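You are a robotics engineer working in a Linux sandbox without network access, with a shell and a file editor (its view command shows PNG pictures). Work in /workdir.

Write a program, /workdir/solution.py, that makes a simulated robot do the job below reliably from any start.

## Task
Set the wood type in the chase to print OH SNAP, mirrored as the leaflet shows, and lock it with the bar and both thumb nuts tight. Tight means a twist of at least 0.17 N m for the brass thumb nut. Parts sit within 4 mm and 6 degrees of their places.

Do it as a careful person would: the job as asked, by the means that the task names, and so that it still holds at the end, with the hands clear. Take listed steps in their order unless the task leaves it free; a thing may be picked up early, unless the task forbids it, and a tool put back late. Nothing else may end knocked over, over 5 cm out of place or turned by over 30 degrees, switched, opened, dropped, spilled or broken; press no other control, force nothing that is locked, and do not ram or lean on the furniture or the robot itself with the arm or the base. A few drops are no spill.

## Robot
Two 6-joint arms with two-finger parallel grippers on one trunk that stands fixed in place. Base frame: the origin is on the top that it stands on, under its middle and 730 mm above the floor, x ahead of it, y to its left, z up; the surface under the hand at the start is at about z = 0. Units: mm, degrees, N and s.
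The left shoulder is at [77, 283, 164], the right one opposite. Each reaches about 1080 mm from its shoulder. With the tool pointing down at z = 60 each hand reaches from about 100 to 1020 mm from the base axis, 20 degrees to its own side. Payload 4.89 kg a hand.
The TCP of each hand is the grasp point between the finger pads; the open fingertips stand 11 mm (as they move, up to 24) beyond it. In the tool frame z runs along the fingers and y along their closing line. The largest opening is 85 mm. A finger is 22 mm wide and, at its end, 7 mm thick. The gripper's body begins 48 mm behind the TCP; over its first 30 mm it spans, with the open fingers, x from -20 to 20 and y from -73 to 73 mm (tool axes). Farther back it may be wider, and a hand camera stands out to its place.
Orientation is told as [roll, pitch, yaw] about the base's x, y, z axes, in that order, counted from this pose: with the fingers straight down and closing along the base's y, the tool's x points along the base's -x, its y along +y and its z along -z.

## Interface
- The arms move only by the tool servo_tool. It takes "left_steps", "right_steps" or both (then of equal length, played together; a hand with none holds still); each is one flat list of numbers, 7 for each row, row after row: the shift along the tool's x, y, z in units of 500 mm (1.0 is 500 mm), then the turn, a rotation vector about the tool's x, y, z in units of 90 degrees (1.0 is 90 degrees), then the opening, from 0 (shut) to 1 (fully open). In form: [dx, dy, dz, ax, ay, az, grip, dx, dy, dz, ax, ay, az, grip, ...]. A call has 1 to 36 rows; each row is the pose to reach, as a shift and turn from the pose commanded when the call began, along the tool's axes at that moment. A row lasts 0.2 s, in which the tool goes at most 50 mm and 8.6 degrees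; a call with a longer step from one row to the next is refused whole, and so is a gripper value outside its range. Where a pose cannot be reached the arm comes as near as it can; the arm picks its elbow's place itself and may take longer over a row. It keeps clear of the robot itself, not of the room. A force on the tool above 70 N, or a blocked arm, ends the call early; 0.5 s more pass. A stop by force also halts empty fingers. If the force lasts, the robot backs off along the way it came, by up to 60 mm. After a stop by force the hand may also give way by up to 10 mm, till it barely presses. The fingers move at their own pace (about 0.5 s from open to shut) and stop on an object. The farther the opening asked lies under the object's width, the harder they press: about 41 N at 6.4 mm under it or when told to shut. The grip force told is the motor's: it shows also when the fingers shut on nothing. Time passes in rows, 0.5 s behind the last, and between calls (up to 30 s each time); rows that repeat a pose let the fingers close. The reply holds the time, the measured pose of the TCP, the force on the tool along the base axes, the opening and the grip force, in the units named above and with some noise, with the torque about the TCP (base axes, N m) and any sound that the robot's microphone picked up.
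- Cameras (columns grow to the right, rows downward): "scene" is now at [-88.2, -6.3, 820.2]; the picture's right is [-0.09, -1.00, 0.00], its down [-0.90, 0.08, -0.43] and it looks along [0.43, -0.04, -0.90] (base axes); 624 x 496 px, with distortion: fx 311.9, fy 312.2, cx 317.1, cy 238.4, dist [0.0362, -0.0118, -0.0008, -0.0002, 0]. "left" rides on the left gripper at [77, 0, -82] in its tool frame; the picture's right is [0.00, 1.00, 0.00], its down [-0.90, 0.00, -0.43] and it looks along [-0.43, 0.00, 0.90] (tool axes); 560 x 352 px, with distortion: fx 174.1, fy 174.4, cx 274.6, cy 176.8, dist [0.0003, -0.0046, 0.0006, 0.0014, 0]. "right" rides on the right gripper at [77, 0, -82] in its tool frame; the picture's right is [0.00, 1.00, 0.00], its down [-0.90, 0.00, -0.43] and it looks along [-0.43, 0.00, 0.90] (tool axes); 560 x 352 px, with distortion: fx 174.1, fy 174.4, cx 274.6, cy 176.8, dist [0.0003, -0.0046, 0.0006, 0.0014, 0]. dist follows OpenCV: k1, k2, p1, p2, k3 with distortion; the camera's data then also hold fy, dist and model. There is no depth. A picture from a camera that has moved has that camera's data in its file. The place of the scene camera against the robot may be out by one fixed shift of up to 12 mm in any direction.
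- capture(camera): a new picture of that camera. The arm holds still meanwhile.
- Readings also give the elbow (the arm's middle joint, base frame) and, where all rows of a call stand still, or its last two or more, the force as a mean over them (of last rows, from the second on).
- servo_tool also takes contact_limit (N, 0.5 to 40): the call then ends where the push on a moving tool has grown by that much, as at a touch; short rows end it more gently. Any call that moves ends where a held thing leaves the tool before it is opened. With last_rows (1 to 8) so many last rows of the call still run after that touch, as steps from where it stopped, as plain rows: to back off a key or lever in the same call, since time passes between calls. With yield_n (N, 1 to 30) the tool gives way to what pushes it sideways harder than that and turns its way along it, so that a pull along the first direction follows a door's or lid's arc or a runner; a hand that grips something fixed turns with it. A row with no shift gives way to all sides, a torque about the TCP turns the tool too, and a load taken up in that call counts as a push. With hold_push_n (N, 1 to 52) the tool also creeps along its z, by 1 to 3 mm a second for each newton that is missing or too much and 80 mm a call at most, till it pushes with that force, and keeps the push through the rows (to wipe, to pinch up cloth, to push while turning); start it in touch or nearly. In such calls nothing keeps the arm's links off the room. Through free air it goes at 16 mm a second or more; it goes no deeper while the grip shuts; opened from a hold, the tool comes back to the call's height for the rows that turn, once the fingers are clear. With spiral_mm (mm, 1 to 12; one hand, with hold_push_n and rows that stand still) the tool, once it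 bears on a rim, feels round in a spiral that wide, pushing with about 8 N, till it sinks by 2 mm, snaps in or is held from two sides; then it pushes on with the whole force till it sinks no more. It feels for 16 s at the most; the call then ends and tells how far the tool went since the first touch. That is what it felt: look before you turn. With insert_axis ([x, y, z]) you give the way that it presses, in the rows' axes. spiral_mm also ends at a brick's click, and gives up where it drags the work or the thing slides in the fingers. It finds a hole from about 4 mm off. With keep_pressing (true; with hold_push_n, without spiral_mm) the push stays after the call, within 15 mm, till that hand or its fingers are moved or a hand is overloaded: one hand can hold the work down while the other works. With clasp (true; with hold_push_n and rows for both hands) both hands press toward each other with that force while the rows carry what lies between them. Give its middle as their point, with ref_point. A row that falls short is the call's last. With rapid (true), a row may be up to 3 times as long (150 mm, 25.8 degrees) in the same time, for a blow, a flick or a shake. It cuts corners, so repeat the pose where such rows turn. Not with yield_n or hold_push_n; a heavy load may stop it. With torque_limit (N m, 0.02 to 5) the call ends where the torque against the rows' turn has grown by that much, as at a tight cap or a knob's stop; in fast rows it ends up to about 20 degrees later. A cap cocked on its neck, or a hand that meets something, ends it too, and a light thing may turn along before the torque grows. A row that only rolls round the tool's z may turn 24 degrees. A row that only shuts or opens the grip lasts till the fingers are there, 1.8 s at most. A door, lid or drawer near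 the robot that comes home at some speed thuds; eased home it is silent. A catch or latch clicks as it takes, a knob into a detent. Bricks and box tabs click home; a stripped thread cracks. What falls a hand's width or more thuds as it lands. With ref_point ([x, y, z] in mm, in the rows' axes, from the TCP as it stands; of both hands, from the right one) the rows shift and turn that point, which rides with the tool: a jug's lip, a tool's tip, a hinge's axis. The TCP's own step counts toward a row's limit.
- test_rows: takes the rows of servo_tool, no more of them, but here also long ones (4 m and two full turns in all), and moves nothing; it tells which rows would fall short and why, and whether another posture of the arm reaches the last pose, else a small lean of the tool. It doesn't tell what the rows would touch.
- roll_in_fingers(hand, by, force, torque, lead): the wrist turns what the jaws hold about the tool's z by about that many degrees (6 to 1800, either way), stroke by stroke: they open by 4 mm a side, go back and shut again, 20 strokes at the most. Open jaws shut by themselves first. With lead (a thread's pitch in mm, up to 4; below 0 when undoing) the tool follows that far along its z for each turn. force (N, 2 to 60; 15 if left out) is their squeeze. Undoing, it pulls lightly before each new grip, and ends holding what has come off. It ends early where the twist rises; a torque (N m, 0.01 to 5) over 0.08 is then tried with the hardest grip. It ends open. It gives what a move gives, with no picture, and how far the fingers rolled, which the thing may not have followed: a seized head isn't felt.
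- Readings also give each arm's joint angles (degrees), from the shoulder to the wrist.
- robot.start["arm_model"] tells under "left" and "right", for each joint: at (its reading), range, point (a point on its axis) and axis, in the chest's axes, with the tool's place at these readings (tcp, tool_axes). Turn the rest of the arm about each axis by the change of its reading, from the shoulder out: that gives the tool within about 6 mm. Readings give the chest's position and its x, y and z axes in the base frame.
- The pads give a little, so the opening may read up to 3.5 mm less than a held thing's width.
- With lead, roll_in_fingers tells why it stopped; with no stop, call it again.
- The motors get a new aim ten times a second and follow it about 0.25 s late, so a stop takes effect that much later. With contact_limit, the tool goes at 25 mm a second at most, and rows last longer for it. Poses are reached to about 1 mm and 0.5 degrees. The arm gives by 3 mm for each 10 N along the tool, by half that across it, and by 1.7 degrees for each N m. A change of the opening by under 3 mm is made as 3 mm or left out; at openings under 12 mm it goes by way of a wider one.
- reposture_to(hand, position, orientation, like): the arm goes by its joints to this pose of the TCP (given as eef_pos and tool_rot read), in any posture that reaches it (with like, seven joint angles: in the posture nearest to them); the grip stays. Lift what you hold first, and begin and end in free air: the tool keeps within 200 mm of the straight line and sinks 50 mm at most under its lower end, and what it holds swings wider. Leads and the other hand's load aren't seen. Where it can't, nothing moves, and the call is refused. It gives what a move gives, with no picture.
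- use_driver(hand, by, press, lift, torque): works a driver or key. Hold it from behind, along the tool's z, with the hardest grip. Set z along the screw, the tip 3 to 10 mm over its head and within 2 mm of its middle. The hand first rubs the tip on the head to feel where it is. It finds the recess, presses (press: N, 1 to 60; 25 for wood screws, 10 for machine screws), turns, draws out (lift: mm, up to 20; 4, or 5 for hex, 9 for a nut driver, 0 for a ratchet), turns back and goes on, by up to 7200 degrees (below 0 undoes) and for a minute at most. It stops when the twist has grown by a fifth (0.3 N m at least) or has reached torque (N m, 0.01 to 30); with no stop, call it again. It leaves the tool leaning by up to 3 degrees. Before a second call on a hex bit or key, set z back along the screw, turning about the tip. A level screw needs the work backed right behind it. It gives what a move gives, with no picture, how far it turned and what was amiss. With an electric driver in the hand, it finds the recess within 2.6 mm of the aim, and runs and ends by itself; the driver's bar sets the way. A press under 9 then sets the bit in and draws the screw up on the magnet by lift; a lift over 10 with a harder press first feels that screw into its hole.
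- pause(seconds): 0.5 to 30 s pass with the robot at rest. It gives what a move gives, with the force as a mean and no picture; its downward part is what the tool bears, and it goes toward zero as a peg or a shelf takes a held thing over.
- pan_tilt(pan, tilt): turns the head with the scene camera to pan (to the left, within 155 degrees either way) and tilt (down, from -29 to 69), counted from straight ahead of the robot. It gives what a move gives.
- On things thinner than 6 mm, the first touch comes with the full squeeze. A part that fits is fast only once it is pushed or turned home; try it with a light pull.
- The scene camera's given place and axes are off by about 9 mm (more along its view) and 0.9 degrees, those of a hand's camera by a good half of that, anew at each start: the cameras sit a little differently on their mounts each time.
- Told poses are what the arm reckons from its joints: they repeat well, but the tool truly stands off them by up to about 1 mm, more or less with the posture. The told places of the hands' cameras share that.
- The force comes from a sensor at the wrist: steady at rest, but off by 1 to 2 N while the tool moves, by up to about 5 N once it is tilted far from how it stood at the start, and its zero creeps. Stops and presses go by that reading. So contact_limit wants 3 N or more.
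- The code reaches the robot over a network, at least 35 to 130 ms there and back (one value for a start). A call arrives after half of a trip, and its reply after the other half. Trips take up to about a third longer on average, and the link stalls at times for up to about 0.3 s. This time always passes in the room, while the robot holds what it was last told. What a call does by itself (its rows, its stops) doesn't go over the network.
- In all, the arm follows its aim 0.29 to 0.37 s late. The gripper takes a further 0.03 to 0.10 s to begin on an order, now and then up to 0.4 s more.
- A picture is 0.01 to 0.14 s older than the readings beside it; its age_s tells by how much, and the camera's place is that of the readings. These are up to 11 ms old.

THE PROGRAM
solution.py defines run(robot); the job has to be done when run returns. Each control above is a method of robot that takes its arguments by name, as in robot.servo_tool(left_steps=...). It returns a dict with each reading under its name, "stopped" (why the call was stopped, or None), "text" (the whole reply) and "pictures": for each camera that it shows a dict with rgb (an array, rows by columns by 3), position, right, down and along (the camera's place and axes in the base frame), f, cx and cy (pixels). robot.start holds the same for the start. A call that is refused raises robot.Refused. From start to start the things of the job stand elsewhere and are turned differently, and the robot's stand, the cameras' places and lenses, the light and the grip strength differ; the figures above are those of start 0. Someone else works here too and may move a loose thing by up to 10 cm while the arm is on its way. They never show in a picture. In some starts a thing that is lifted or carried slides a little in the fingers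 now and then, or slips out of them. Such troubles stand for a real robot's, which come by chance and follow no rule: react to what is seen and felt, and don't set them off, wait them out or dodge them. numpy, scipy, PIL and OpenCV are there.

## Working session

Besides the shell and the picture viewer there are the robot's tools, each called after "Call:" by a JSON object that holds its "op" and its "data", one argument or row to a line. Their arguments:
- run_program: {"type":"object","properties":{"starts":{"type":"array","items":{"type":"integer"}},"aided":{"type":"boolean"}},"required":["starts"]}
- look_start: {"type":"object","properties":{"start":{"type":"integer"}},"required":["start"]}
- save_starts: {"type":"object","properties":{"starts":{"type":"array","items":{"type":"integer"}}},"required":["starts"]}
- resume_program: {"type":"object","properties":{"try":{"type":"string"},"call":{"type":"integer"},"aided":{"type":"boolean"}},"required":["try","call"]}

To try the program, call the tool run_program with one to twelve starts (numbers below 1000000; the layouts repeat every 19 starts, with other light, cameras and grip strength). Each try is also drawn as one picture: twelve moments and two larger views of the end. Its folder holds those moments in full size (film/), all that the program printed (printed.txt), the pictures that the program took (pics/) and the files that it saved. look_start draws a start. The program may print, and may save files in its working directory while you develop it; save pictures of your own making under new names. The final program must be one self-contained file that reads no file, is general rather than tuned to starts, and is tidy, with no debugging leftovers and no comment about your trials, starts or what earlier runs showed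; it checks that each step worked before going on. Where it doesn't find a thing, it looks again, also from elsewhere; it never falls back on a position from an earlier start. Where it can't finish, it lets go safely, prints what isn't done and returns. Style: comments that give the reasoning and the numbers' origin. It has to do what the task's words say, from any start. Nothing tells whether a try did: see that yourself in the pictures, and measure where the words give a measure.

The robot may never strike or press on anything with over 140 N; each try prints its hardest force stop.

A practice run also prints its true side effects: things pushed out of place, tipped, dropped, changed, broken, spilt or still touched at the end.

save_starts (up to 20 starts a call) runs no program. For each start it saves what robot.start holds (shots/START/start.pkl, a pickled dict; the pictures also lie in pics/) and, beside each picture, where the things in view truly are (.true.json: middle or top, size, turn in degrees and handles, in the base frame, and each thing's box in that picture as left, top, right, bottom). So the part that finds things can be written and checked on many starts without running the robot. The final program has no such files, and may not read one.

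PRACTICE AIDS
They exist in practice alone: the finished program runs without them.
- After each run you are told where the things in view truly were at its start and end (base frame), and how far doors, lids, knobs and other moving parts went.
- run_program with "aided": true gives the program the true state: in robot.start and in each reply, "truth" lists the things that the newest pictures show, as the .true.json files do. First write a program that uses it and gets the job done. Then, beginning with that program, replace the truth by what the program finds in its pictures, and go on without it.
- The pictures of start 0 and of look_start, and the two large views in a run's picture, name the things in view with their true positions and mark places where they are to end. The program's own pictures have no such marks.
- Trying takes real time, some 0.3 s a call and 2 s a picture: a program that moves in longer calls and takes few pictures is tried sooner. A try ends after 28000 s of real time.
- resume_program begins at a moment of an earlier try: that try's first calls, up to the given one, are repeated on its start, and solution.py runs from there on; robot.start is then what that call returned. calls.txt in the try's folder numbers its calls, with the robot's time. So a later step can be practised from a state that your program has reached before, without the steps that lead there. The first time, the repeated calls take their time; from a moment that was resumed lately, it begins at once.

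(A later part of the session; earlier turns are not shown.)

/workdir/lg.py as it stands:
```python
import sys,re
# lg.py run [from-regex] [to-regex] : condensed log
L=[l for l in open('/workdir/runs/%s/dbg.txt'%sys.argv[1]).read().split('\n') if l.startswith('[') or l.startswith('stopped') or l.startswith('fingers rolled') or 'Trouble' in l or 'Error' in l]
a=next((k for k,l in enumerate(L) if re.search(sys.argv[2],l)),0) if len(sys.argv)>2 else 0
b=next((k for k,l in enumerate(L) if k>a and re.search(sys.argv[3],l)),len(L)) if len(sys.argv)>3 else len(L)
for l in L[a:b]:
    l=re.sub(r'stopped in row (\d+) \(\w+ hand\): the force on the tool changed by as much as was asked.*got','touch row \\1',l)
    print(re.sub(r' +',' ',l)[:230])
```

Call:
{"op": "run_program", "data": {
  "starts": [2099,1906,1910,1914,1902,1907,1908,1916]
}}

```text
start 2099: the program ran to its end; ended at 1099 s after 522 calls; force stops 0; side effects: none; picture: runs/020_start2099/film.png
truly, at the start (base frame, mm): gingerbread man block middle [172.0, -221.0, 16.0], turned -174.0 degrees; letter o block middle [327.0, 187.0, 23.0], turned -12.0 degrees; letter h block middle [471.0, -488.0, 23.0], turned 113.0 degrees; snowflake block middle [172.0, 8.0, 17.0], turned 175.0 degrees; letter s block middle [435.0, -328.0, 23.0], turned 5.0 degrees; letter n block middle [225.0, 213.0, 23.0], turned -74.0 degrees; letter a block middle [313.0, 244.0, 23.0], turned -134.0 degrees; exclamation mark block middle [488.0, -4.0, 23.0], turned 20.0 degrees; line spacer middle [461.0, 161.0, 17.0], turned -70.0 degrees; locking bar middle [231.0, -170.0, 17.0], turned 90.0 degrees; brass thumb nut middle [396.0, -279.0, 16.0], turned 113.0 degrees; brass thumb nut middle [377.0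, -501.0, 16.0], turned 42.0 degrees; wood type greeting leaflet middle [610.0, -130.0, 133.0], turned -90.0 degrees; printing chase middle [370.0, -130.0, 27.0], turned -90.0 degrees; blue project board middle [345.0, -130.0, 6.0], turned -90.0 degrees; letter t block middle [260.0, 115.0, 23.0], turned -96.0 degrees
truly, at the end (base frame, mm): gingerbread man block middle [401.0, -174.0, 33.0], turned -89.0 degrees; letter o block middle [400.0, -146.0, 33.0], turned -89.0 degrees; letter h block middle [400.0, -119.0, 33.0], turned -89.0 degrees; snowflake block middle [400.0, -89.0, 33.0], turned 90.0 degrees; letter s block middle [348.0, -178.0, 33.0], turned -89.0 degrees; letter n block middle [348.0, -153.0, 33.0], turned -90.0 degrees; letter a block middle [348.0, -127.0, 33.0], turned -90.0 degrees; letter p block middle [348.0, -101.0, 33.0], turned -89.0 degrees; exclamation mark block middle [347.0, -81.0, 33.0], turned -89.0 degrees; line spacer middle [374.0, -132.0, 27.0], turned -89.0 degrees; locking bar middle [319.0, -131.0, 27.0], turned -89.0 degrees; brass thumb nut middle [318.0, -46.0, 38.0], turned -7.0 degrees; brass thumb nut middle [320.0, -218.0, 38.0], turned 162.0 degrees; box leaflet middle [519.0, 780.0, 133.0], turned -90.0 degrees; letter e block middle [345.0, -380.0, 23.0], turned -83.0 degrees
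The type is set and locked.

start 1906: the program ran to its end; ended at 1403 s after 673 calls; force stops 0; side effects: none; picture: runs/020_start1906/film.png
truly, at the start (base frame, mm): gingerbread man block middle [183.0, -74.0, 23.0], turned 76.0 degrees; letter o block middle [260.0, 312.0, 23.0], turned 136.0 degrees; letter h block middle [350.0, -330.0, 23.0], turned 40.0 degrees; snowflake block middle [213.0, 392.0, 23.0], turned 117.0 degrees; letter s block middle [276.0, -186.0, 23.0], turned -109.0 degrees; letter n block middle [125.0, 19.0, 17.0], turned -93.0 degrees; letter a block middle [467.0, 331.0, 17.0], turned -105.0 degrees; letter p block middle [119.0, -34.0, 12.0], turned 8.0 degrees; exclamation mark block middle [352.0, -127.0, 23.0], turned 5.0 degrees; line spacer middle [366.0, 329.0, 17.0], turned -33.0 degrees; locking bar middle [48.0, 225.0, 6.0], turned -83.0 degrees; brass thumb nut middle [420.0, -86.0, 16.0], turned 56.0 degrees; brass thumb nut middle [416.0, -266.0, 16.0], turned -54.0 degrees; wood type greeting leaflet middle [565.0, 40.0, 133.0], turned -89.0 degrees; letter t block middle [210.0, 265.0, 23.0], turned -96.0 degrees; printing chase middle [320.0, 20.0, 27.0], turned -90.0 degrees
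truly, at the end (base frame, mm): gingerbread man block middle [351.0, -24.0, 33.0], turned -90.0 degrees; letter o block middle [351.0, 5.0, 33.0], turned -90.0 degrees; letter h block middle [351.0, 30.0, 33.0], turned -90.0 degrees; snowflake block middle [351.0, 61.0, 33.0], turned 90.0 degrees; letter s block middle [299.0, -27.0, 33.0], turned 90.0 degrees; letter n block middle [299.0, -3.0, 33.0], turned 90.0 degrees; letter a block middle [299.0, 24.0, 33.0], turned -90.0 degrees; letter p block middle [299.0, 50.0, 33.0], turned -90.0 degrees; exclamation mark block middle [299.0, 71.0, 33.0], turned -90.0 degrees; line spacer middle [325.0, 19.0, 27.0], turned -90.0 degrees; locking bar middle [270.0, 20.0, 27.0], turned -90.0 degrees; brass thumb nut middle [270.0, 105.0, 38.0], turned -73.0 degrees; brass thumb nut middle [270.0, -67.0, 38.0], turned 151.0 degrees
Trying again: the left camera did not make out the chase
Trying again: the left camera did not make out the chase
Trying again: the left camera did not make out the chase
Trying again: the left camera did not make out the chase
Trying again: the left camera did not make out the chase
Trying again: the left camera did not make out the chase
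The type is set and locked.

start 1910: the program ran to its end; ended at 4058 s after 2126 calls; force stops 0; side effects: none; picture: runs/020_start1910/film.png
truly, at the start (base frame, mm): gingerbread man block middle [195.0, 9.0, 23.0], turned 97.0 degrees; letter o block middle [323.0, 367.0, 23.0], turned -131.0 degrees; letter h block middle [418.0, -224.0, 23.0], turned -29.0 degrees; snowflake block middle [164.0, 62.0, 23.0], turned -115.0 degrees; letter s block middle [334.0, -93.0, 23.0], turned -122.0 degrees; letter a block middle [325.0, 431.0, 23.0], turned 180.0 degrees; letter p block middle [208.0, -164.0, 23.0], turned -135.0 degrees; exclamation mark block middle [346.0, 236.0, 23.0], turned -171.0 degrees; line spacer middle [392.0, 366.0, 17.0], turned -93.0 degrees; locking bar middle [118.0, -165.0, 6.0], turned 88.0 degrees; brass thumb nut middle [250.0, -73.0, 16.0], turned 4.0 degrees; brass thumb nut middle [286.0, -319.0, 16.0], turned 28.0 degrees; wood type greeting leaflet middle [560.0, 70.0, 133.0], turned -90.0 degrees; printing chase middle [320.0, 70.0, 27.0], turned -90.0 degrees; letter e block middle [295.0, -180.0, 23.0], turned -83.0 degrees; blue project board middle [295.0, 70.0, 6.0], turned -90.0 degrees
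truly, at the end (base frame, mm): gingerbread man block middle [352.0, 26.0, 33.0], turned -90.0 degrees; letter o block middle [352.0, 55.0, 33.0], turned -90.0 degrees; letter h block middle [352.0, 80.0, 33.0], turned 90.0 degrees; snowflake block middle [352.0, 111.0, 33.0], turned 90.0 degrees; letter s block middle [300.0, 22.0, 33.0], turned 90.0 degrees; letter n block middle [300.0, 47.0, 33.0], turned 90.0 degrees; letter a block middle [300.0, 74.0, 33.0], turned -89.0 degrees; letter p block middle [300.0, 100.0, 33.0], turned -90.0 degrees; exclamation mark block middle [300.0, 120.0, 33.0], turned -90.0 degrees; line spacer middle [326.0, 69.0, 27.0], turned -90.0 degrees; locking bar middle [271.0, 69.0, 27.0], turned -90.0 degrees; brass thumb nut middle [271.0, 155.0, 38.0], turned 172.0 degrees; brass thumb nut middle [271.0, -17.0, 38.0], turned -114.0 degrees
The type is set and locked.

start 1914: the program ran to its end; ended at 1460 s after 764 calls; force stops 0; side effects: none; picture: runs/020_start1914/film.png
truly, at the start (base frame, mm): gingerbread man block middle [279.0, -395.0, 23.0], turned -112.0 degrees; letter o block middle [282.0, 391.0, 13.0], turned 112.0 degrees; letter h block middle [447.0, -378.0, 23.0], turned 121.0 degrees; snowflake block middle [179.0, 101.0, 18.0], turned 95.0 degrees; letter s block middle [384.0, -185.0, 23.0], turned -164.0 degrees; letter n block middle [170.0, 314.0, 12.0], turned 20.0 degrees; letter a block middle [389.0, 262.0, 23.0], turned -1.0 degrees; letter p block middle [159.0, 23.0, 12.0], turned -159.0 degrees; exclamation mark block middle [385.0, 145.0, 23.0], turned -34.0 degrees; line spacer middle [351.0, 358.0, 17.0], turned -91.0 degrees; locking bar middle [202.0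, -132.0, 17.0], turned -113.0 degrees; brass thumb nut middle [474.0, -166.0, 16.0], turned 162.0 degrees; brass thumb nut middle [514.0, -297.0, 5.0], turned -67.0 degrees; wood type greeting leaflet middle [612.0, -9.0, 133.0], turned -89.0 degrees; letter e block middle [345.0, -280.0, 23.0], turned -83.0 degrees; printing chase middle [370.0, -30.0, 27.0], turned -90.0 degrees
truly, at the end (base frame, mm): gingerbread man block middle [401.0, -74.0, 33.0], turned -90.0 degrees; letter o block middle [401.0, -45.0, 33.0], turned 90.0 degrees; letter h block middle [401.0, -19.0, 33.0], turned -90.0 degrees; snowflake block middle [401.0, 10.0, 33.0], turned -90.0 degrees; letter s block middle [349.0, -77.0, 33.0], turned 90.0 degrees; letter n block middle [349.0, -52.0, 33.0], turned 90.0 degrees; letter a block middle [349.0, -25.0, 33.0], turned -90.0 degrees; letter p block middle [349.0, 1.0, 33.0], turned -90.0 degrees; exclamation mark block middle [349.0, 21.0, 33.0], turned -90.0 degrees; line spacer middle [375.0, -31.0, 27.0], turned -90.0 degrees; locking bar middle [320.0, -30.0, 27.0], turned -90.0 degrees; brass thumb nut middle [320.0, 55.0, 38.0], turned -139.0 degrees; brass thumb nut middle [320.0, -117.0, 38.0], turned -167.0 degrees; white tray middle [230.0, -630.0, 14.0], turned -90.0 degrees; box leaflet middle [519.0, 880.0, 133.0], turned -90.0 degrees
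The type is set and locked.

start 1902: the program ran to its end; ended at 1460 s after 721 calls; force stops 0; side effects: none; picture: runs/020_start1902/film.png
truly, at the start (base frame, mm): gingerbread man block middle [191.0, -101.0, 23.0], turned 113.0 degrees; letter o block middle [485.0, 347.0, 23.0], turned 69.0 degrees; letter h block middle [404.0, -398.0, 13.0], turned 115.0 degrees; snowflake block middle [167.0, 284.0, 17.0], turned 92.0 degrees; letter s block middle [476.0, -84.0, 23.0], turned 156.0 degrees; letter a block middle [327.0, 257.0, 23.0], turned 105.0 degrees; letter p block middle [157.0, -292.0, 12.0], turned 12.0 degrees; exclamation mark block middle [476.0, -14.0, 23.0], turned -148.0 degrees; line spacer middle [412.0, 406.0, 17.0], turned -78.0 degrees; locking bar middle [163.0, 58.0, 6.0], turned -87.0 degrees; brass thumb nut middle [467.0, -204.0, 16.0], turned -36.0 degrees; brass thumb nut middle [320.0, -361.0, 16.0], turned -6.0 degrees; wood type greeting leaflet middle [610.0, 20.0, 133.0], turned -90.0 degrees; printing chase middle [370.0, 20.0, 27.0], turned -90.0 degrees; letter e block middle [345.0, -230.0, 23.0], turned -83.0 degrees; letter t block middle [260.0, 265.0, 23.0], turned -96.0 degrees
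truly, at the end (base frame, mm): gingerbread man block middle [402.0, -24.0, 33.0], turned -89.0 degrees; letter o block middle [402.0, 4.0, 33.0], turned 91.0 degrees; letter h block middle [401.0, 30.0, 33.0], turned -89.0 degrees; snowflake block middle [401.0, 60.0, 33.0], turned -90.0 degrees; letter s block middle [349.0, -28.0, 33.0], turned -89.0 degrees; letter n block middle [349.0, -3.0, 33.0], turned 90.0 degrees; letter a block middle [349.0, 24.0, 33.0], turned -90.0 degrees; letter p block middle [349.0, 50.0, 33.0], turned -89.0 degrees; exclamation mark block middle [349.0, 69.0, 33.0], turned -90.0 degrees; line spacer middle [375.0, 19.0, 27.0], turned -90.0 degrees; locking bar middle [320.0, 18.0, 27.0], turned -90.0 degrees; brass thumb nut middle [321.0, -68.0, 38.0], turned -141.0 degrees; brass thumb nut middle [319.0, 104.0, 38.0], turned -6.0 degrees; white tray middle [230.0, -580.0, 14.0], turned -90.0 degrees
The type is set and locked.

start 1907: the program ran to its end; ended at 1219 s after 617 calls; force stops 1, the hardest at 70 N; side effects: none; picture: runs/020_start1907/film.png
truly, at the start (base frame, mm): gingerbread man block middle [175.0, -135.0, 18.0], turned -104.0 degrees; letter o block middle [398.0, 151.0, 23.0], turned -64.0 degrees; letter h block middle [328.0, -426.0, 23.0], turned 91.0 degrees; snowflake block middle [203.0, 225.0, 23.0], turned -166.0 degrees; letter s block middle [458.0, -248.0, 23.0], turned -161.0 degrees; letter n block middle [248.0, -118.0, 23.0], turned -171.0 degrees; letter a block middle [318.0, 267.0, 23.0], turned 156.0 degrees; letter p block middle [285.0, -323.0, 23.0], turned 110.0 degrees; exclamation mark block middle [413.0, 100.0, 23.0], turned 28.0 degrees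; line spacer middle [521.0, 200.0, 9.0], turned 86.0 degrees; locking bar middle [181.0, 34.0, 14.0], turned -96.0 degrees; brass thumb nut middle [485.0, -139.0, 16.0], turned -109.0 degrees; brass thumb nut middle [492.0, -330.0, 16.0], turned -58.0 degrees; wood type greeting leaflet middle [610.0, -80.0, 133.0], turned -90.0 degrees; printing chase middle [370.0, -80.0, 27.0], turned -90.0 degrees; letter e block middle [345.0, -330.0, 23.0], turned -83.0 degrees
truly, at the end (base frame, mm): gingerbread man block middle [400.0, -125.0, 33.0], turned -90.0 degrees; letter o block middle [400.0, -96.0, 33.0], turned -90.0 degrees; letter h block middle [400.0, -70.0, 33.0], turned -90.0 degrees; snowflake block middle [400.0, -41.0, 33.0], turned 90.0 degrees; letter s block middle [348.0, -128.0, 33.0], turned 90.0 degrees; letter n block middle [348.0, -104.0, 33.0], turned 90.0 degrees; letter a block middle [348.0, -77.0, 33.0], turned -90.0 degrees; letter p block middle [348.0, -51.0, 33.0], turned -90.0 degrees; exclamation mark block middle [348.0, -32.0, 33.0], turned -90.0 degrees; line spacer middle [374.0, -82.0, 27.0], turned 90.0 degrees; locking bar middle [320.0, -82.0, 27.0], turned 90.0 degrees; brass thumb nut middle [319.0, -168.0, 38.0], turned -47.0 degrees; brass thumb nut middle [319.0, 4.0, 38.0], turned 34.0 degrees; box leaflet middle [519.0, 830.0, 133.0], turned -90.0 degrees; letter e block middle [345.0, -330.0, 23.0], turned -83.0 degrees; white tray middle [230.0, -680.0, 14.0], turned -90.0 degrees
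truly, parts that move: window handle turns from 0 (shut) to 90 (open) degrees: 0 at the start, 0 to 0 on the way, 0 at the end
Trying again: the spacer slipped out
Trying again: the H slipped out
Trying again: the H did not go in
Trying again: the P slipped out
The type is set and locked.

start 1908: the program ran to its end; ended at 1128 s after 513 calls; force stops 0; side effects: none; picture: runs/020_start1908/film.png
truly, at the start (base frame, mm): gingerbread man block middle [225.0, -299.0, 23.0], turned 48.0 degrees; letter o block middle [356.0, 248.0, 23.0], turned 118.0 degrees; letter h block middle [334.0, -464.0, 23.0], turned 92.0 degrees; snowflake block middle [172.0, 240.0, 18.0], turned -64.0 degrees; letter s block middle [448.0, -262.0, 23.0], turned -156.0 degrees; letter n block middle [180.0, 126.0, 19.0], turned -30.0 degrees; letter a block middle [411.0, 299.0, 23.0], turned -135.0 degrees; letter p block middle [161.0, -141.0, 12.0], turned -147.0 degrees; exclamation mark block middle [372.0, 82.0, 23.0], turned 55.0 degrees; line spacer middle [302.0, 323.0, 15.0], turned 92.0 degrees; locking bar middle [240.0, -80.0, 17.0], turned -92.0 degrees; brass thumb nut middle [402.0, -263.0, 16.0], turned 115.0 degrees; brass thumb nut middle [413.0, -417.0, 16.0], turned -177.0 degrees; wood type greeting leaflet middle [610.0, -80.0, 133.0], turned -90.0 degrees; letter e block middle [345.0, -330.0, 23.0], turned -83.0 degrees; printing chase middle [370.0, -80.0, 27.0], turned -90.0 degrees
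truly, at the end (base frame, mm): gingerbread man block middle [401.0, -124.0, 33.0], turned -90.0 degrees; letter o block middle [401.0, -96.0, 33.0], turned 90.0 degrees; letter h block middle [400.0, -69.0, 33.0], turned -90.0 degrees; snowflake block middle [400.0, -40.0, 33.0], turned 90.0 degrees; letter s block middle [348.0, -128.0, 33.0], turned 90.0 degrees; letter n block middle [348.0, -103.0, 33.0], turned -90.0 degrees; letter a block middle [348.0, -76.0, 33.0], turned -90.0 degrees; letter p block middle [348.0, -50.0, 33.0], turned -90.0 degrees; exclamation mark block middle [348.0, -31.0, 33.0], turned -90.0 degrees; line spacer middle [374.0, -81.0, 27.0], turned 90.0 degrees; locking bar middle [320.0, -82.0, 27.0], turned 90.0 degrees; brass thumb nut middle [320.0, -168.0, 38.0], turned -15.0 degrees; brass thumb nut middle [319.0, 4.0, 38.0], turned 100.0 degrees; box leaflet middle [519.0, 830.0, 133.0], turned -90.0 degrees; letter e block middle [345.0, -330.0, 23.0], turned -83.0 degrees; white tray middle [230.0, -680.0, 14.0], turned -90.0 degrees
The type is set and locked.

start 1916: the program ran to its end; ended at 1327 s after 607 calls; force stops 0; side effects: none; picture: runs/020_start1916/film.png
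truly, at the start (base frame, mm): letter o block middle [378.0, 255.0, 23.0], turned 117.0 degrees; letter h block middle [407.0, -417.0, 23.0], turned 97.0 degrees; snowflake block middle [169.0, -23.0, 12.0], turned -175.0 degrees; letter s block middle [314.0, -278.0, 23.0], turned -127.0 degrees; letter n block middle [166.0, 233.0, 13.0], turned 111.0 degrees; letter a block middle [293.0, 300.0, 23.0], turned -75.0 degrees; letter p block middle [158.0, -273.0, 12.0], turned -2.0 degrees; exclamation mark block middle [483.0, -43.0, 23.0], turned 41.0 degrees; line spacer middle [354.0, 161.0, 17.0], turned 71.0 degrees; locking bar middle [240.0, -80.0, 17.0], turned -92.0 degrees; brass thumb nut middle [464.0, -251.0, 16.0], turned -179.0 degrees; brass thumb nut middle [301.0, -422.0, 16.0], turned -167.0 degrees; wood type greeting leaflet middle [610.0, -80.0, 133.0], turned -90.0 degrees; printing chase middle [370.0, -80.0, 27.0], turned -90.0 degrees; letter e block middle [345.0, -330.0, 23.0], turned -83.0 degrees; blue project board middle [345.0, -80.0, 6.0], turned -90.0 degrees
truly, at the end (base frame, mm): gingerbread man block middle [401.0, -124.0, 33.0], turned -90.0 degrees; letter o block middle [401.0, -96.0, 33.0], turned 90.0 degrees; letter h block middle [401.0, -69.0, 33.0], turned -89.0 degrees; snowflake block middle [401.0, -40.0, 33.0], turned 91.0 degrees; letter s block middle [349.0, -127.0, 33.0], turned 90.0 degrees; letter n block middle [349.0, -103.0, 33.0], turned 90.0 degrees; letter a block middle [349.0, -76.0, 33.0], turned -90.0 degrees; letter p block middle [349.0, -51.0, 33.0], turned -90.0 degrees; exclamation mark block middle [349.0, -30.0, 33.0], turned -90.0 degrees; line spacer middle [375.0, -82.0, 27.0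], turned 90.0 degrees; locking bar middle [320.0, -81.0, 27.0], turned -89.0 degrees; brass thumb nut middle [319.0, 4.0, 38.0], turned -100.0 degrees; brass thumb nut middle [320.0, -168.0, 38.0], turned 33.0 degrees; box leaflet middle [519.0, 830.0, 133.0], turned -90.0 degrees; letter e block middle [345.0, -330.0, 23.0], turned -83.0 degrees; white tray middle [230.0, -680.0, 14.0], turned -90.0 degrees
The type is set and locked.
```

```bash
cd /workdir; grep -h "calibrated" runs/020_start1906/dbg.txt | tr -s ' ' | cut -c1-150; echo; grep -h calibrated runs/01[478]*/dbg.txt runs/020*/dbg.txt | awk '{print $4":"$5}' | sort -t: -k2 | head -16 | tr '\n' ' '; echo; python lg.py 020_start1910 | grep -E "== step|board|no way|aside|drag" | cut -c1-130 | head -70
```

```text
[29] calibrated left 7 0.22 [317.19 20.09 19.74] [ 0.08 -0.05 -84.64] [-2.94 -8.65 11.01] [-2.41 1.03 -5.13]
[51] calibrated left 7 0.21 [316.88 19.94 19.61] [ 0.06 -0.1 -85.74] [-2.57 -5.39 10.5 ] [-1.19 0.59 -4.34]
[73] calibrated left 7 0.28 [319.69 21.12 19.92] [ 0.01 0.05 -90.74] [2.66 7.05 7.62] [ 2.24 -2.4 -1.02]
[95] calibrated left 7 0.27 [319.81 20.99 20.32] [ -0.03 -0.01 -89.45] [2.06 7.19 6.87] [ 2.1 -1.94 -2.01]
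[117] calibrated left 7 0.35 [319.69 20.08 20.41] [ -0.05 0.05 -90.15] [ 1.91 -0.51 19.28] [-0.73 -0.69 0.46]
[139] calibrated left 7 0.28 [320.76 21.35 21.85] [ -0.1 -0.03 -90.13] [ 2.41 -5.6 12.95] [-1.47 -1. 0.26]
[161] calibrated left 7 0.69 [319.76 20.02 20.61] [ -0.06 -0.01 -89.93] [ 0.65 3.97 21.98] [ 0.3 0.07 -0.04]
[218] calibrated right 7 0.74 [320.54 20.04 20.93] [ 0.04 0.01 -89.86] [-0.19 -3.36 6.6 ] [-0.13 -0.14 -0.36]

7:0.21 7:0.22 7:0.27 7:0.28 7:0.28 7:0.35 7:0.55 7:0.60 7:0.60 7:0.61 7:0.61 7:0.63 7:0.64 7:0.64 7:0.64 7:0.64 
[7] == step spacer cpu 1
[42] no way left [248.94 399.66 170.76] from [368.44 460.18 170.77] [19.97 19.97 19.97 19.97 19.97]
[45] no way left [229.09 369.57 170.74] from [263.95 399.65 178.58] [4.25 4.25 4.25 4.25 4.25]
[45] no way left [244.08 369.64 178.75] from [263.95 399.65 178.58] [24.36 24.36 24.36 24.36 24.36]
[115] no way right [209.85 -39.89 171.01] from [189.88 0.04 170.98] [-1. -1. -1. -1. -1.]
[115] no way right [224.85 -39.9 179.02] from [189.88 0.04 170.98] [-1. -1. -1. -1. -1.]
[115] no way right [239.84 -39.9 187.02] from [189.88 0.04 170.98] [-1. -1. -1. -1. -1.]
[115] no way right [254.84 -39.91 195.03] from [189.88 0.04 170.98] [-1. -1. -1. -1. -1.]
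[115] no way right [269.84 -39.92 203.04] from [189.88 0.04 170.98] [-1. -1. -1. -1. -1.]
[115] no way right [284.83 -39.93 211.05] from [189.88 0.04 170.98] [-1. -1. -1. -1. -1.]
[115] board [294. 70. 11.] [ 0. 0. -90.]
[144] == step gingerbread man cpu 67
[168] == step O cpu 67
[190] == step H cpu 67
[214] == step snowflake cpu 67
[239] == step S cpu 68
[263] == step N cpu 68
[263] aside N left [0. 0. 0.] lean 30.46 grip [1. 0. 0.] [ 0. 0.71 -0.71] [ 0. -14.52 14.52] opening 44.00
[268] aside N left [0. 0. 0.] lean 30.46 grip [-1. -0. -0.] [ 0. 0.71 -0.71] [ 0. -14.52 14.52] opening 44.00
[272] aside N right [0. 0. 0.] lean 30.46 grip [-1. -0. -0.] [ 0. 0.71 -0.71] [ 0. -14.52 14.52] opening 44.00
[280] aside N right [0. 0. 0.] lean 30.46 grip [1. 0. 0.] [ 0. 0.71 -0.71] [ 0. -14.52 14.52] opening 44.00
[285] aside N left [-90. -0. -0.] lean 43.70 grip [1. 0. 0.] [ 0. 0.87 -0.5 ] [ 0. -17.78 10.27] opening 44.00
[293] aside N left [-90. -0. -0.] lean 43.70 grip [-1. -0. -0.] [ 0. 0.87 -0.5 ] [ 0. -17.78 10.27] opening 44.00
[298] aside N right [-90. -0. -0.] lean 43.70 grip [-1. -0. -0.] [ 0. 0.87 -0.5 ] [ 0. -17.78 10.27] opening 44.00
[303] aside N right [-90. -0. -0.] lean 43.70 grip [1. 0. 0.] [ 0. 0.87 -0.5 ] [ 0. -17.78 10.27] opening 44.00
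[320] dragged N [10.35 38.64 0. ] [10.26 38.6 -0.07] [ 0.2 -0.4 0.3]
[323] == step N cpu 70
[345] no way left [249.81 400.06 171.31] from [369.76 460.12 171.53] [21.21 21.21 21.21 21.21 21.21]
[348] no way left [229.81 370.06 171.29] from [264.75 399.99 179.22] [5.35 5.35 5.35 5.35 5.35]
[348] no way left [244.81 370.05 179.3 ] from [264.75 399.99 179.22] [25.44 25.44 25.44 25.44 25.44]
[395] no way right [209.82 -39.94 171.09] from [189.81 0.19 171.17] [-1. -1. -1. -1. -1.]
[395] no way right [224.82 -39.95 179.1 ] from [189.81 0.19 171.17] [-1. -1. -1. -1. -1.]
[395] no way right [239.81 -39.95 187.11] from [189.81 0.19 171.17] [-1. -1. -1. -1. -1.]
[395] no way right [254.81 -39.95 195.11] from [189.81 0.19 171.17] [-1. -1. -1. -1. -1.]
[395] no way right [269.8 -39.96 203.12] from [189.81 0.19 171.17] [-1. -1. -1. -1. -1.]
[395] no way right [284.8 -39.96 211.13] from [189.81 0.19 171.17] [-1. -1. -1. -1. -1.]
[395] board [294. 70. 11.] [ 0. 0. -90.]
[395] aside N left [0. 0. 0.] lean 28.70 grip [1. 0. 0.] [ 0. 0.71 -0.71] [ 0. -14.52 14.52] opening 44.00
[401] aside N left [0. 0. 0.] lean 28.70 grip [-1. -0. -0.] [ 0. 0.71 -0.71] [ 0. -14.52 14.52] opening 44.00
[406] aside N right [0. 0. 0.] lean 28.70 grip [-1. -0. -0.] [ 0. 0.71 -0.71] [ 0. -14.52 14.52] opening 44.00
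[411] aside N right [0. 0. 0.] lean 28.70 grip [1. 0. 0.] [ 0. 0.71 -0.71] [ 0. -14.52 14.52] opening 44.00
[415] aside N left [-90. -0. -0.] lean 56.13 grip [1. 0. 0.] [ 0. 0.97 -0.26] [ 0. -23.22 6.22] opening 44.00
[420] aside N left [-90. -0. -0.] lean 42.05 grip [1. 0. 0.] [ 0. 0.87 -0.5 ] [ 0. -17.78 10.27] opening 44.00
[423] aside N left [-90. -0. -0.] lean 42.05 grip [-1. -0. -0.] [ 0. 0.87 -0.5 ] [ 0. -17.78 10.27] opening 44.00
[427] aside N right [-90. -0. -0.] lean 56.13 grip [1. 0. 0.] [ 0. 0.97 -0.26] [ 0. -23.22 6.22] opening 44.00
[444] dragged N [10.35 38.64 0. ] [10.19 38.48 -0.23] [-0.7 0. 1.1]
[447] == step N cpu 116
[469] no way left [249.81 400.06 171.31] from [369.96 460.05 171.48] [21.21 21.21 21.21 21.21 21.21]
[472] no way left [229.81 370.06 171.29] from [264.85 400.07 179.24] [5.35 5.35 5.35 5.35 5.35]
[472] no way left [244.81 370.05 179.3 ] from [264.85 400.07 179.24] [25.44 25.44 25.44 25.44 25.44]
[519] no way right [209.82 -39.94 171.09] from [189.84 0.02 171.07] [-1. -1. -1. -1. -1.]
[519] no way right [224.82 -39.95 179.1 ] from [189.84 0.02 171.07] [-1. -1. -1. -1. -1.]
[519] no way right [239.81 -39.95 187.11] from [189.84 0.02 171.07] [-1. -1. -1. -1. -1.]
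[519] no way right [254.81 -39.95 195.11] from [189.84 0.02 171.07] [-1. -1. -1. -1. -1.]
[519] no way right [269.8 -39.96 203.12] from [189.84 0.02 171.07] [-1. -1. -1. -1. -1.]
[519] no way right [284.8 -39.96 211.13] from [189.84 0.02 171.07] [-1. -1. -1. -1. -1.]
[519] board [294. 70. 11.] [ 0. 0. -90.]
[519] aside N left [0. 0. 0.] lean 30.04 grip [1. 0. 0.] [ 0. 0.71 -0.71] [ 0. -14.52 14.52] opening 44.00
[525] aside N left [0. 0. 0.] lean 30.04 grip [-1. -0. -0.] [ 0. 0.71 -0.71] [ 0. -14.52 14.52] opening 44.00
[529] aside N right [0. 0. 0.] lean 30.04 grip [-1. -0. -0.] [ 0. 0.71 -0.71] [ 0. -14.52 14.52] opening 44.00
[538] aside N right [0. 0. 0.] lean 30.04 grip [1. 0. 0.] [ 0. 0.71 -0.71] [ 0. -14.52 14.52] opening 44.00
[543] aside N left [-90. -0. -0.] lean 43.35 grip [1. 0. 0.] [ 0. 0.87 -0.5 ] [ 0. -17.78 10.27] opening 44.00
[551] aside N left [-90. -0. -0.] lean 43.35 grip [-1. -0. -0.] [ 0. 0.87 -0.5 ] [ 0. -17.78 10.27] opening 44.00
[556] aside N right [-90. -0. -0.] lean 43.35 grip [-1. -0. -0.] [ 0. 0.87 -0.5 ] [ 0. -17.78 10.27] opening 44.00
[565] aside N right [-90. -0. -0.] lean 43.35 grip [1. 0. 0.] [ 0. 0.87 -0.5 ] [ 0. -17.78 10.27] opening 44.00
[589] no way left [198.54 467.97 101.42] from [194.87 482.03 101.44] [46.69 46.69 46.69 46.69 46.69]
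[602] dragged N [10.35 38.64 0. ] [10.34 38.58 -0.07] [-0.3 -0.8 -0.5]
[605] == step N cpu 171
[628] no way left [249.81 400.06 171.31] from [369.86 460.1 171.43] [21.21 21.21 21.21 21.21 21.21]
[631] no way left [229.81 370.06 171.29] from [264.75 400.09 179.12] [5.35 5.35 5.35 5.35 5.35]
```

```bash
cd /workdir && python lg.py 020_start1907 | grep -v "CHECK\|survey" | grep -B12 -A12 "70\b.*N\|limit\|above\|did not go in" | cut -c1-220 | head -70; grep -n -i "force" runs/020_start1907/printed.txt runs/020_start1907/calls.txt | head
```

```text
[240] hover right H [ 328. -426. 23.] tilt 0 sure 1 score 132 lead 0 share 0.71 match 0.85 
[243] gripped 33.90 34.00 [-0.3 0.2 1.2]
[246] stop right stopped in row 6 (right hand): the held thing left the tool; the commanded pose is now the measured one [258.51 -13.83 5.36] [0.2 0. 0.2] [ 343.8 -349.2 91.1]
[246] SETBACK the H slipped out
[256] dropped H [ 338. -381. 19.] tilt 86 sure 0 score 44 lead 6 share 0.47 match 0.01 
[256] == step H cpu 48
[262] inspect 2 H [ 339. -385. 23.] tilt 0 sure 1 score 118 lead 27 share 0.70 match 0.74 
[267] hover right H [ 339. -384. 23.] tilt 0 sure 1 score 123 lead 0 share 0.81 match 0.85 
[270] gripped 33.90 34.00 [0.2 0.2 0. ]
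[275] in hand H share [0.38 0.41] shift [ 0.37 -0.09 0.18] turn [ 0. -0.31 -0.01] grip [-2.05 -0.09 24.95]
[277] in hand H share [0.5 0.46] shift [ 1.09 -0.04 0.28] turn [-0. -0.63 -0. ] grip [-3.41 -0.13 25.19]
[277] chase 0.72 [-0.43 0.57 0.01] 0.30
[279] stop right stopped in row 19 (right hand): the force on the tool passed its limit at 70 N (the readings are from after the stop); the commanded pose is now the measured one [ 0.03 -0.17 -6.69] [ 0.8 -0.5 1.4] [403.
[279] down H (0, 0) met True height 7.87 low 1.20 [ 0.8 -0.5 1.4] spare [-2.92 -0. 0. ] home [-0.92 0. 0. ]
[282] in hand H share [0.46 0.35] shift [-0.61 -0.06 0.24] turn [-0. -0.04 -0. ] grip [-2.82 -0.19 25.44]
[282] chase 0.80 [-0.02 0.17 0.1 ] 0.05
[284] down H (0, 0) met True height 7.66 low 1.20 [0.7 0.1 0.5] spare [-2.92 -0. 0. ] home [-0.92 0. 0. ]
[287] in hand H share [0.52 0.34] shift [-0.14 -0.03 -0.27] turn [ 0. -0.94 -0.01] grip [-3.09 -0.21 25.12]
[287] chase 0.77 [ 0.14 -0.12 0.05] -0.05
[289] down H (-0.8, 0) met True height 8.09 low 1.20 [0.1 0.4 0.8] spare [-2.92 -0. 0. ] home [-0.92 0. 0. ]
[292] in hand H share [0.48 0.26] shift [-0.15 -0.04 -0.28] turn [-0. -0.21 -0. ] grip [-3.02 -0.25 24.84]
[292] chase 0.73 [-0.04 -0.05 0.08] 0.05
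[294] down H (0.8, 0) met True height 8.41 low 1.20 [0.3 0.1 0.5] spare [-2.92 -0. 0. ] home [-0.92 0. 0. ]
[297] in hand H share [0.5 0.32] shift [ 0.08 0.02 -0.55] turn [-0. 0.27 0. ] grip [-2.97 -0.23 24.3 ]
[297] chase 0.79 [-0.03 0.2 0.03] -0.05
[299] down H (0, -0.8) met True height 8.84 low 1.20 [0.6 0.7 0.9] spare [-2.92 -0. 0. ] home [-0.92 0. 0. ]
[302] in hand H share [0.52 0.58] shift [ 0.23 -0.02 0.08] turn [-0. 0.31 -0. ] grip [-3.07 -0.25 24.39]
[302] chase 0.76 [-0.09 0.01 -0.03] 0.04
[304] down H (0, 0.8) met True height 8.65 low 1.20 [0.1 0.3 0.5] spare [-2.92 -0. 0. ] home [-0.92 0. 0. ]
[305] SETBACK the H did not go in
[308] in hand H share [0.3 0.62] shift [2.32 0.16 1.84] turn [-0. 0.06 0.02] grip [-5.41 -0.09 26.18]
[312] put aside [0. 0. 0.] [ 460.8 -423. 55.6] [0.6 1. 1.1]
[315] == step H cpu 49
[321] inspect 2 H [ 459. -422. 22.] tilt 0 sure 1 score 110 lead 19 share 0.71 match 0.76 
[326] hover right H [ 458. -422. 23.] tilt 0 sure 1 score 103 lead 0 share 0.69 match 0.70 
[329] gripped 33.90 34.00 [1. 0.6 2.2]
[333] in hand H share [0.79 0.79] shift [-0.17 -0.08 -0.23] turn [ 0.01 0.38 -0.02] grip [-1.3 -0.08 25.07]
[335] in hand H share [0.62 0.62] shift [ 0.22 -0.05 -0.38] turn [ 0. -0.5 -0.01] grip [-1.74 -0.12 24.67]
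[335] chase 0.77 [ 0.1 -0.02 -0.06] -0.09
[337] down H (0, 0) met False height 1.44 low 1.20 [0.7 0.7 0.2] spare [-2.92 -0. 0. ] home [-0.92 0. 0. ]
[343] chase 0.72 [ 0.06 -0.13 0.04] 0.05
[343] == step snowflake cpu 50
--
[543] in hand bar share [0.89 0.89] shift [ 0.25 0.17 -0.19] turn [ 0. -0.25 -0.05] grip [11.68 0.16 24.25]
[545] in hand bar share [0.85 0.88] shift [0. 0.04 0.08] turn [-0. -0.03 -0.01] grip [11.66 0.19 24.34]
[545] chase 0.85 [ 0.08 0.21 -0.02] -0.00
[547] down bar (0, 0) met False height 17.62 low 17.61 [-0.7 -0.5 -1.4] spare [0. 0. 0.] home [0. 0. 0.]
[551] chase 0.86 [-0.21 0.04 -0.04] 0.01
[551] == step nut cpu 57
[558] hover right nut [ 486. -140. 16.] tilt 0 sure 1 score 70 lead 0 share 0.53 match 1.00 
[561] gripped 23.50 24.00 [1. 0.8 0.9]
[565] in hand nut share [0.83 0.83] shift [ 0.29 0.01 -0.21] turn [ 0. -0.57 0. ] grip [-0.05 0.01 20.96]
[567] in hand nut share [0.86 0.86] shift [ 0.19 -0.02 -0.25] turn [ 0. -0.53 0. ] grip [-0.42 -0. 20.7 ]
[567] chase 0.64 [-0.36 -1.18 0.07] 0.92
[569] down nut (0, 0) met True height 6.59 low 4.30 [0.8 1.6 1.4] spare [0. 0. 0.] home [0. 0. 0.]
[570] roll 1440.00 1120.00 None [ 320.6 -165.7 60.6] 36.40
[572] roll 1230.36 1037.00 the twist at the wrist rose to the torque asked for [ 320.4 -166.1 57.8] 34.40
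[576] twist 1 0.28
[579] == step nut cpu 57
[584] hover right nut [ 492. -330. 16.] tilt 0 sure 1 score 62 lead 0 share 0.58 match 1.00 
[587] gripped 24.10 24.00 [0.8 1.2 0.6]
[591] in hand nut share [0.77 0.77] shift [-0.29 -0.04 -0.12] turn [-0. 0.06 0. ] grip [ 0.42 -0.04 22.11]
[593] in hand nut share [0.84 0.84] shift [ 0.05 0.03 -0.14] turn [-0. -0.07 0. ] grip [ 0.34 -0.01 21.97]
[593] chase 0.84 [ 1.35 0.57 -0.03] -0.89
[595] down nut (0, 0) met True height 6.59 low 4.30 [1. 1.2 0.6] spare [0. 0. 0.] home [0. 0. 0.]
[596] roll 1440.00 1100.00 None [319.9 5.1 62.6] 36.10
[598] roll 1440.00 900.00 None [319.2 4.6 59.6] 36.40
[600] roll 512.38 128.00 the twist at the wrist rose to the torque asked for [319.6 4.2 59. ] 35.60
```

```bash
cd /workdir && ls && wc -l src/*.py && cat build.sh && ls runs | tail -20
```

```text
ba.pkl
ba2.pkl
build.sh
dev1.py
dev_collect.py
dev_head.py
dev_rec.py
dl.py
dv.py
ed.py
kin0.py
lg.py
lib0.py
mkres.py
mont.py
mounts.pkl
pics
probes.pkl
runs
shots
sim.py
solution.py
src
start0
t1.py
t10.py
t11.py
t12.py
t13.py
t14.py
t15.py
t16.py
t17.py
t18.py
t19.py
t2.py
t20.py
t21.py
t22.py
t23.py
t24.py
t25.py
t26.py
t2b.py
t3.py
t30.py
t31.py
t32.py
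t33.py
t34.py
t35.py
t36.py
t37.py
t38.py
t4.py
t5.py
t6.py
t7.py
t8.py
t9.py
tr.py
v
x1.py
x2.py
x3.py
x4.py
    85 src/a_head.py
   159 src/b_robot.py
   111 src/c_hand.py
   257 src/d_vision.py
   132 src/e_parts.py
   286 src/f_find.py
   350 src/g_cell.py
   590 src/h_job.py
  1970 total
#!/bin/bash
# ./build.sh [final | extra.py]
cd /workdir
if [ "$1" = final ]; then cat src/*.py | grep -v '# dbg$' > solution.py
else cat src/*.py dev_head.py $1 > solution.py; fi
python -c "import ast;ast.parse(open('solution.py').read())"
017_start206
017_start207
017_start208
018_start1900
018_start1901
018_start1903
018_start1904
018_start1905
018_start1909
018_start1911
018_start1912
019_start1909
020_start1902
020_start1906
020_start1907
020_start1908
020_start1910
020_start1914
020_start1916
020_start2099
```

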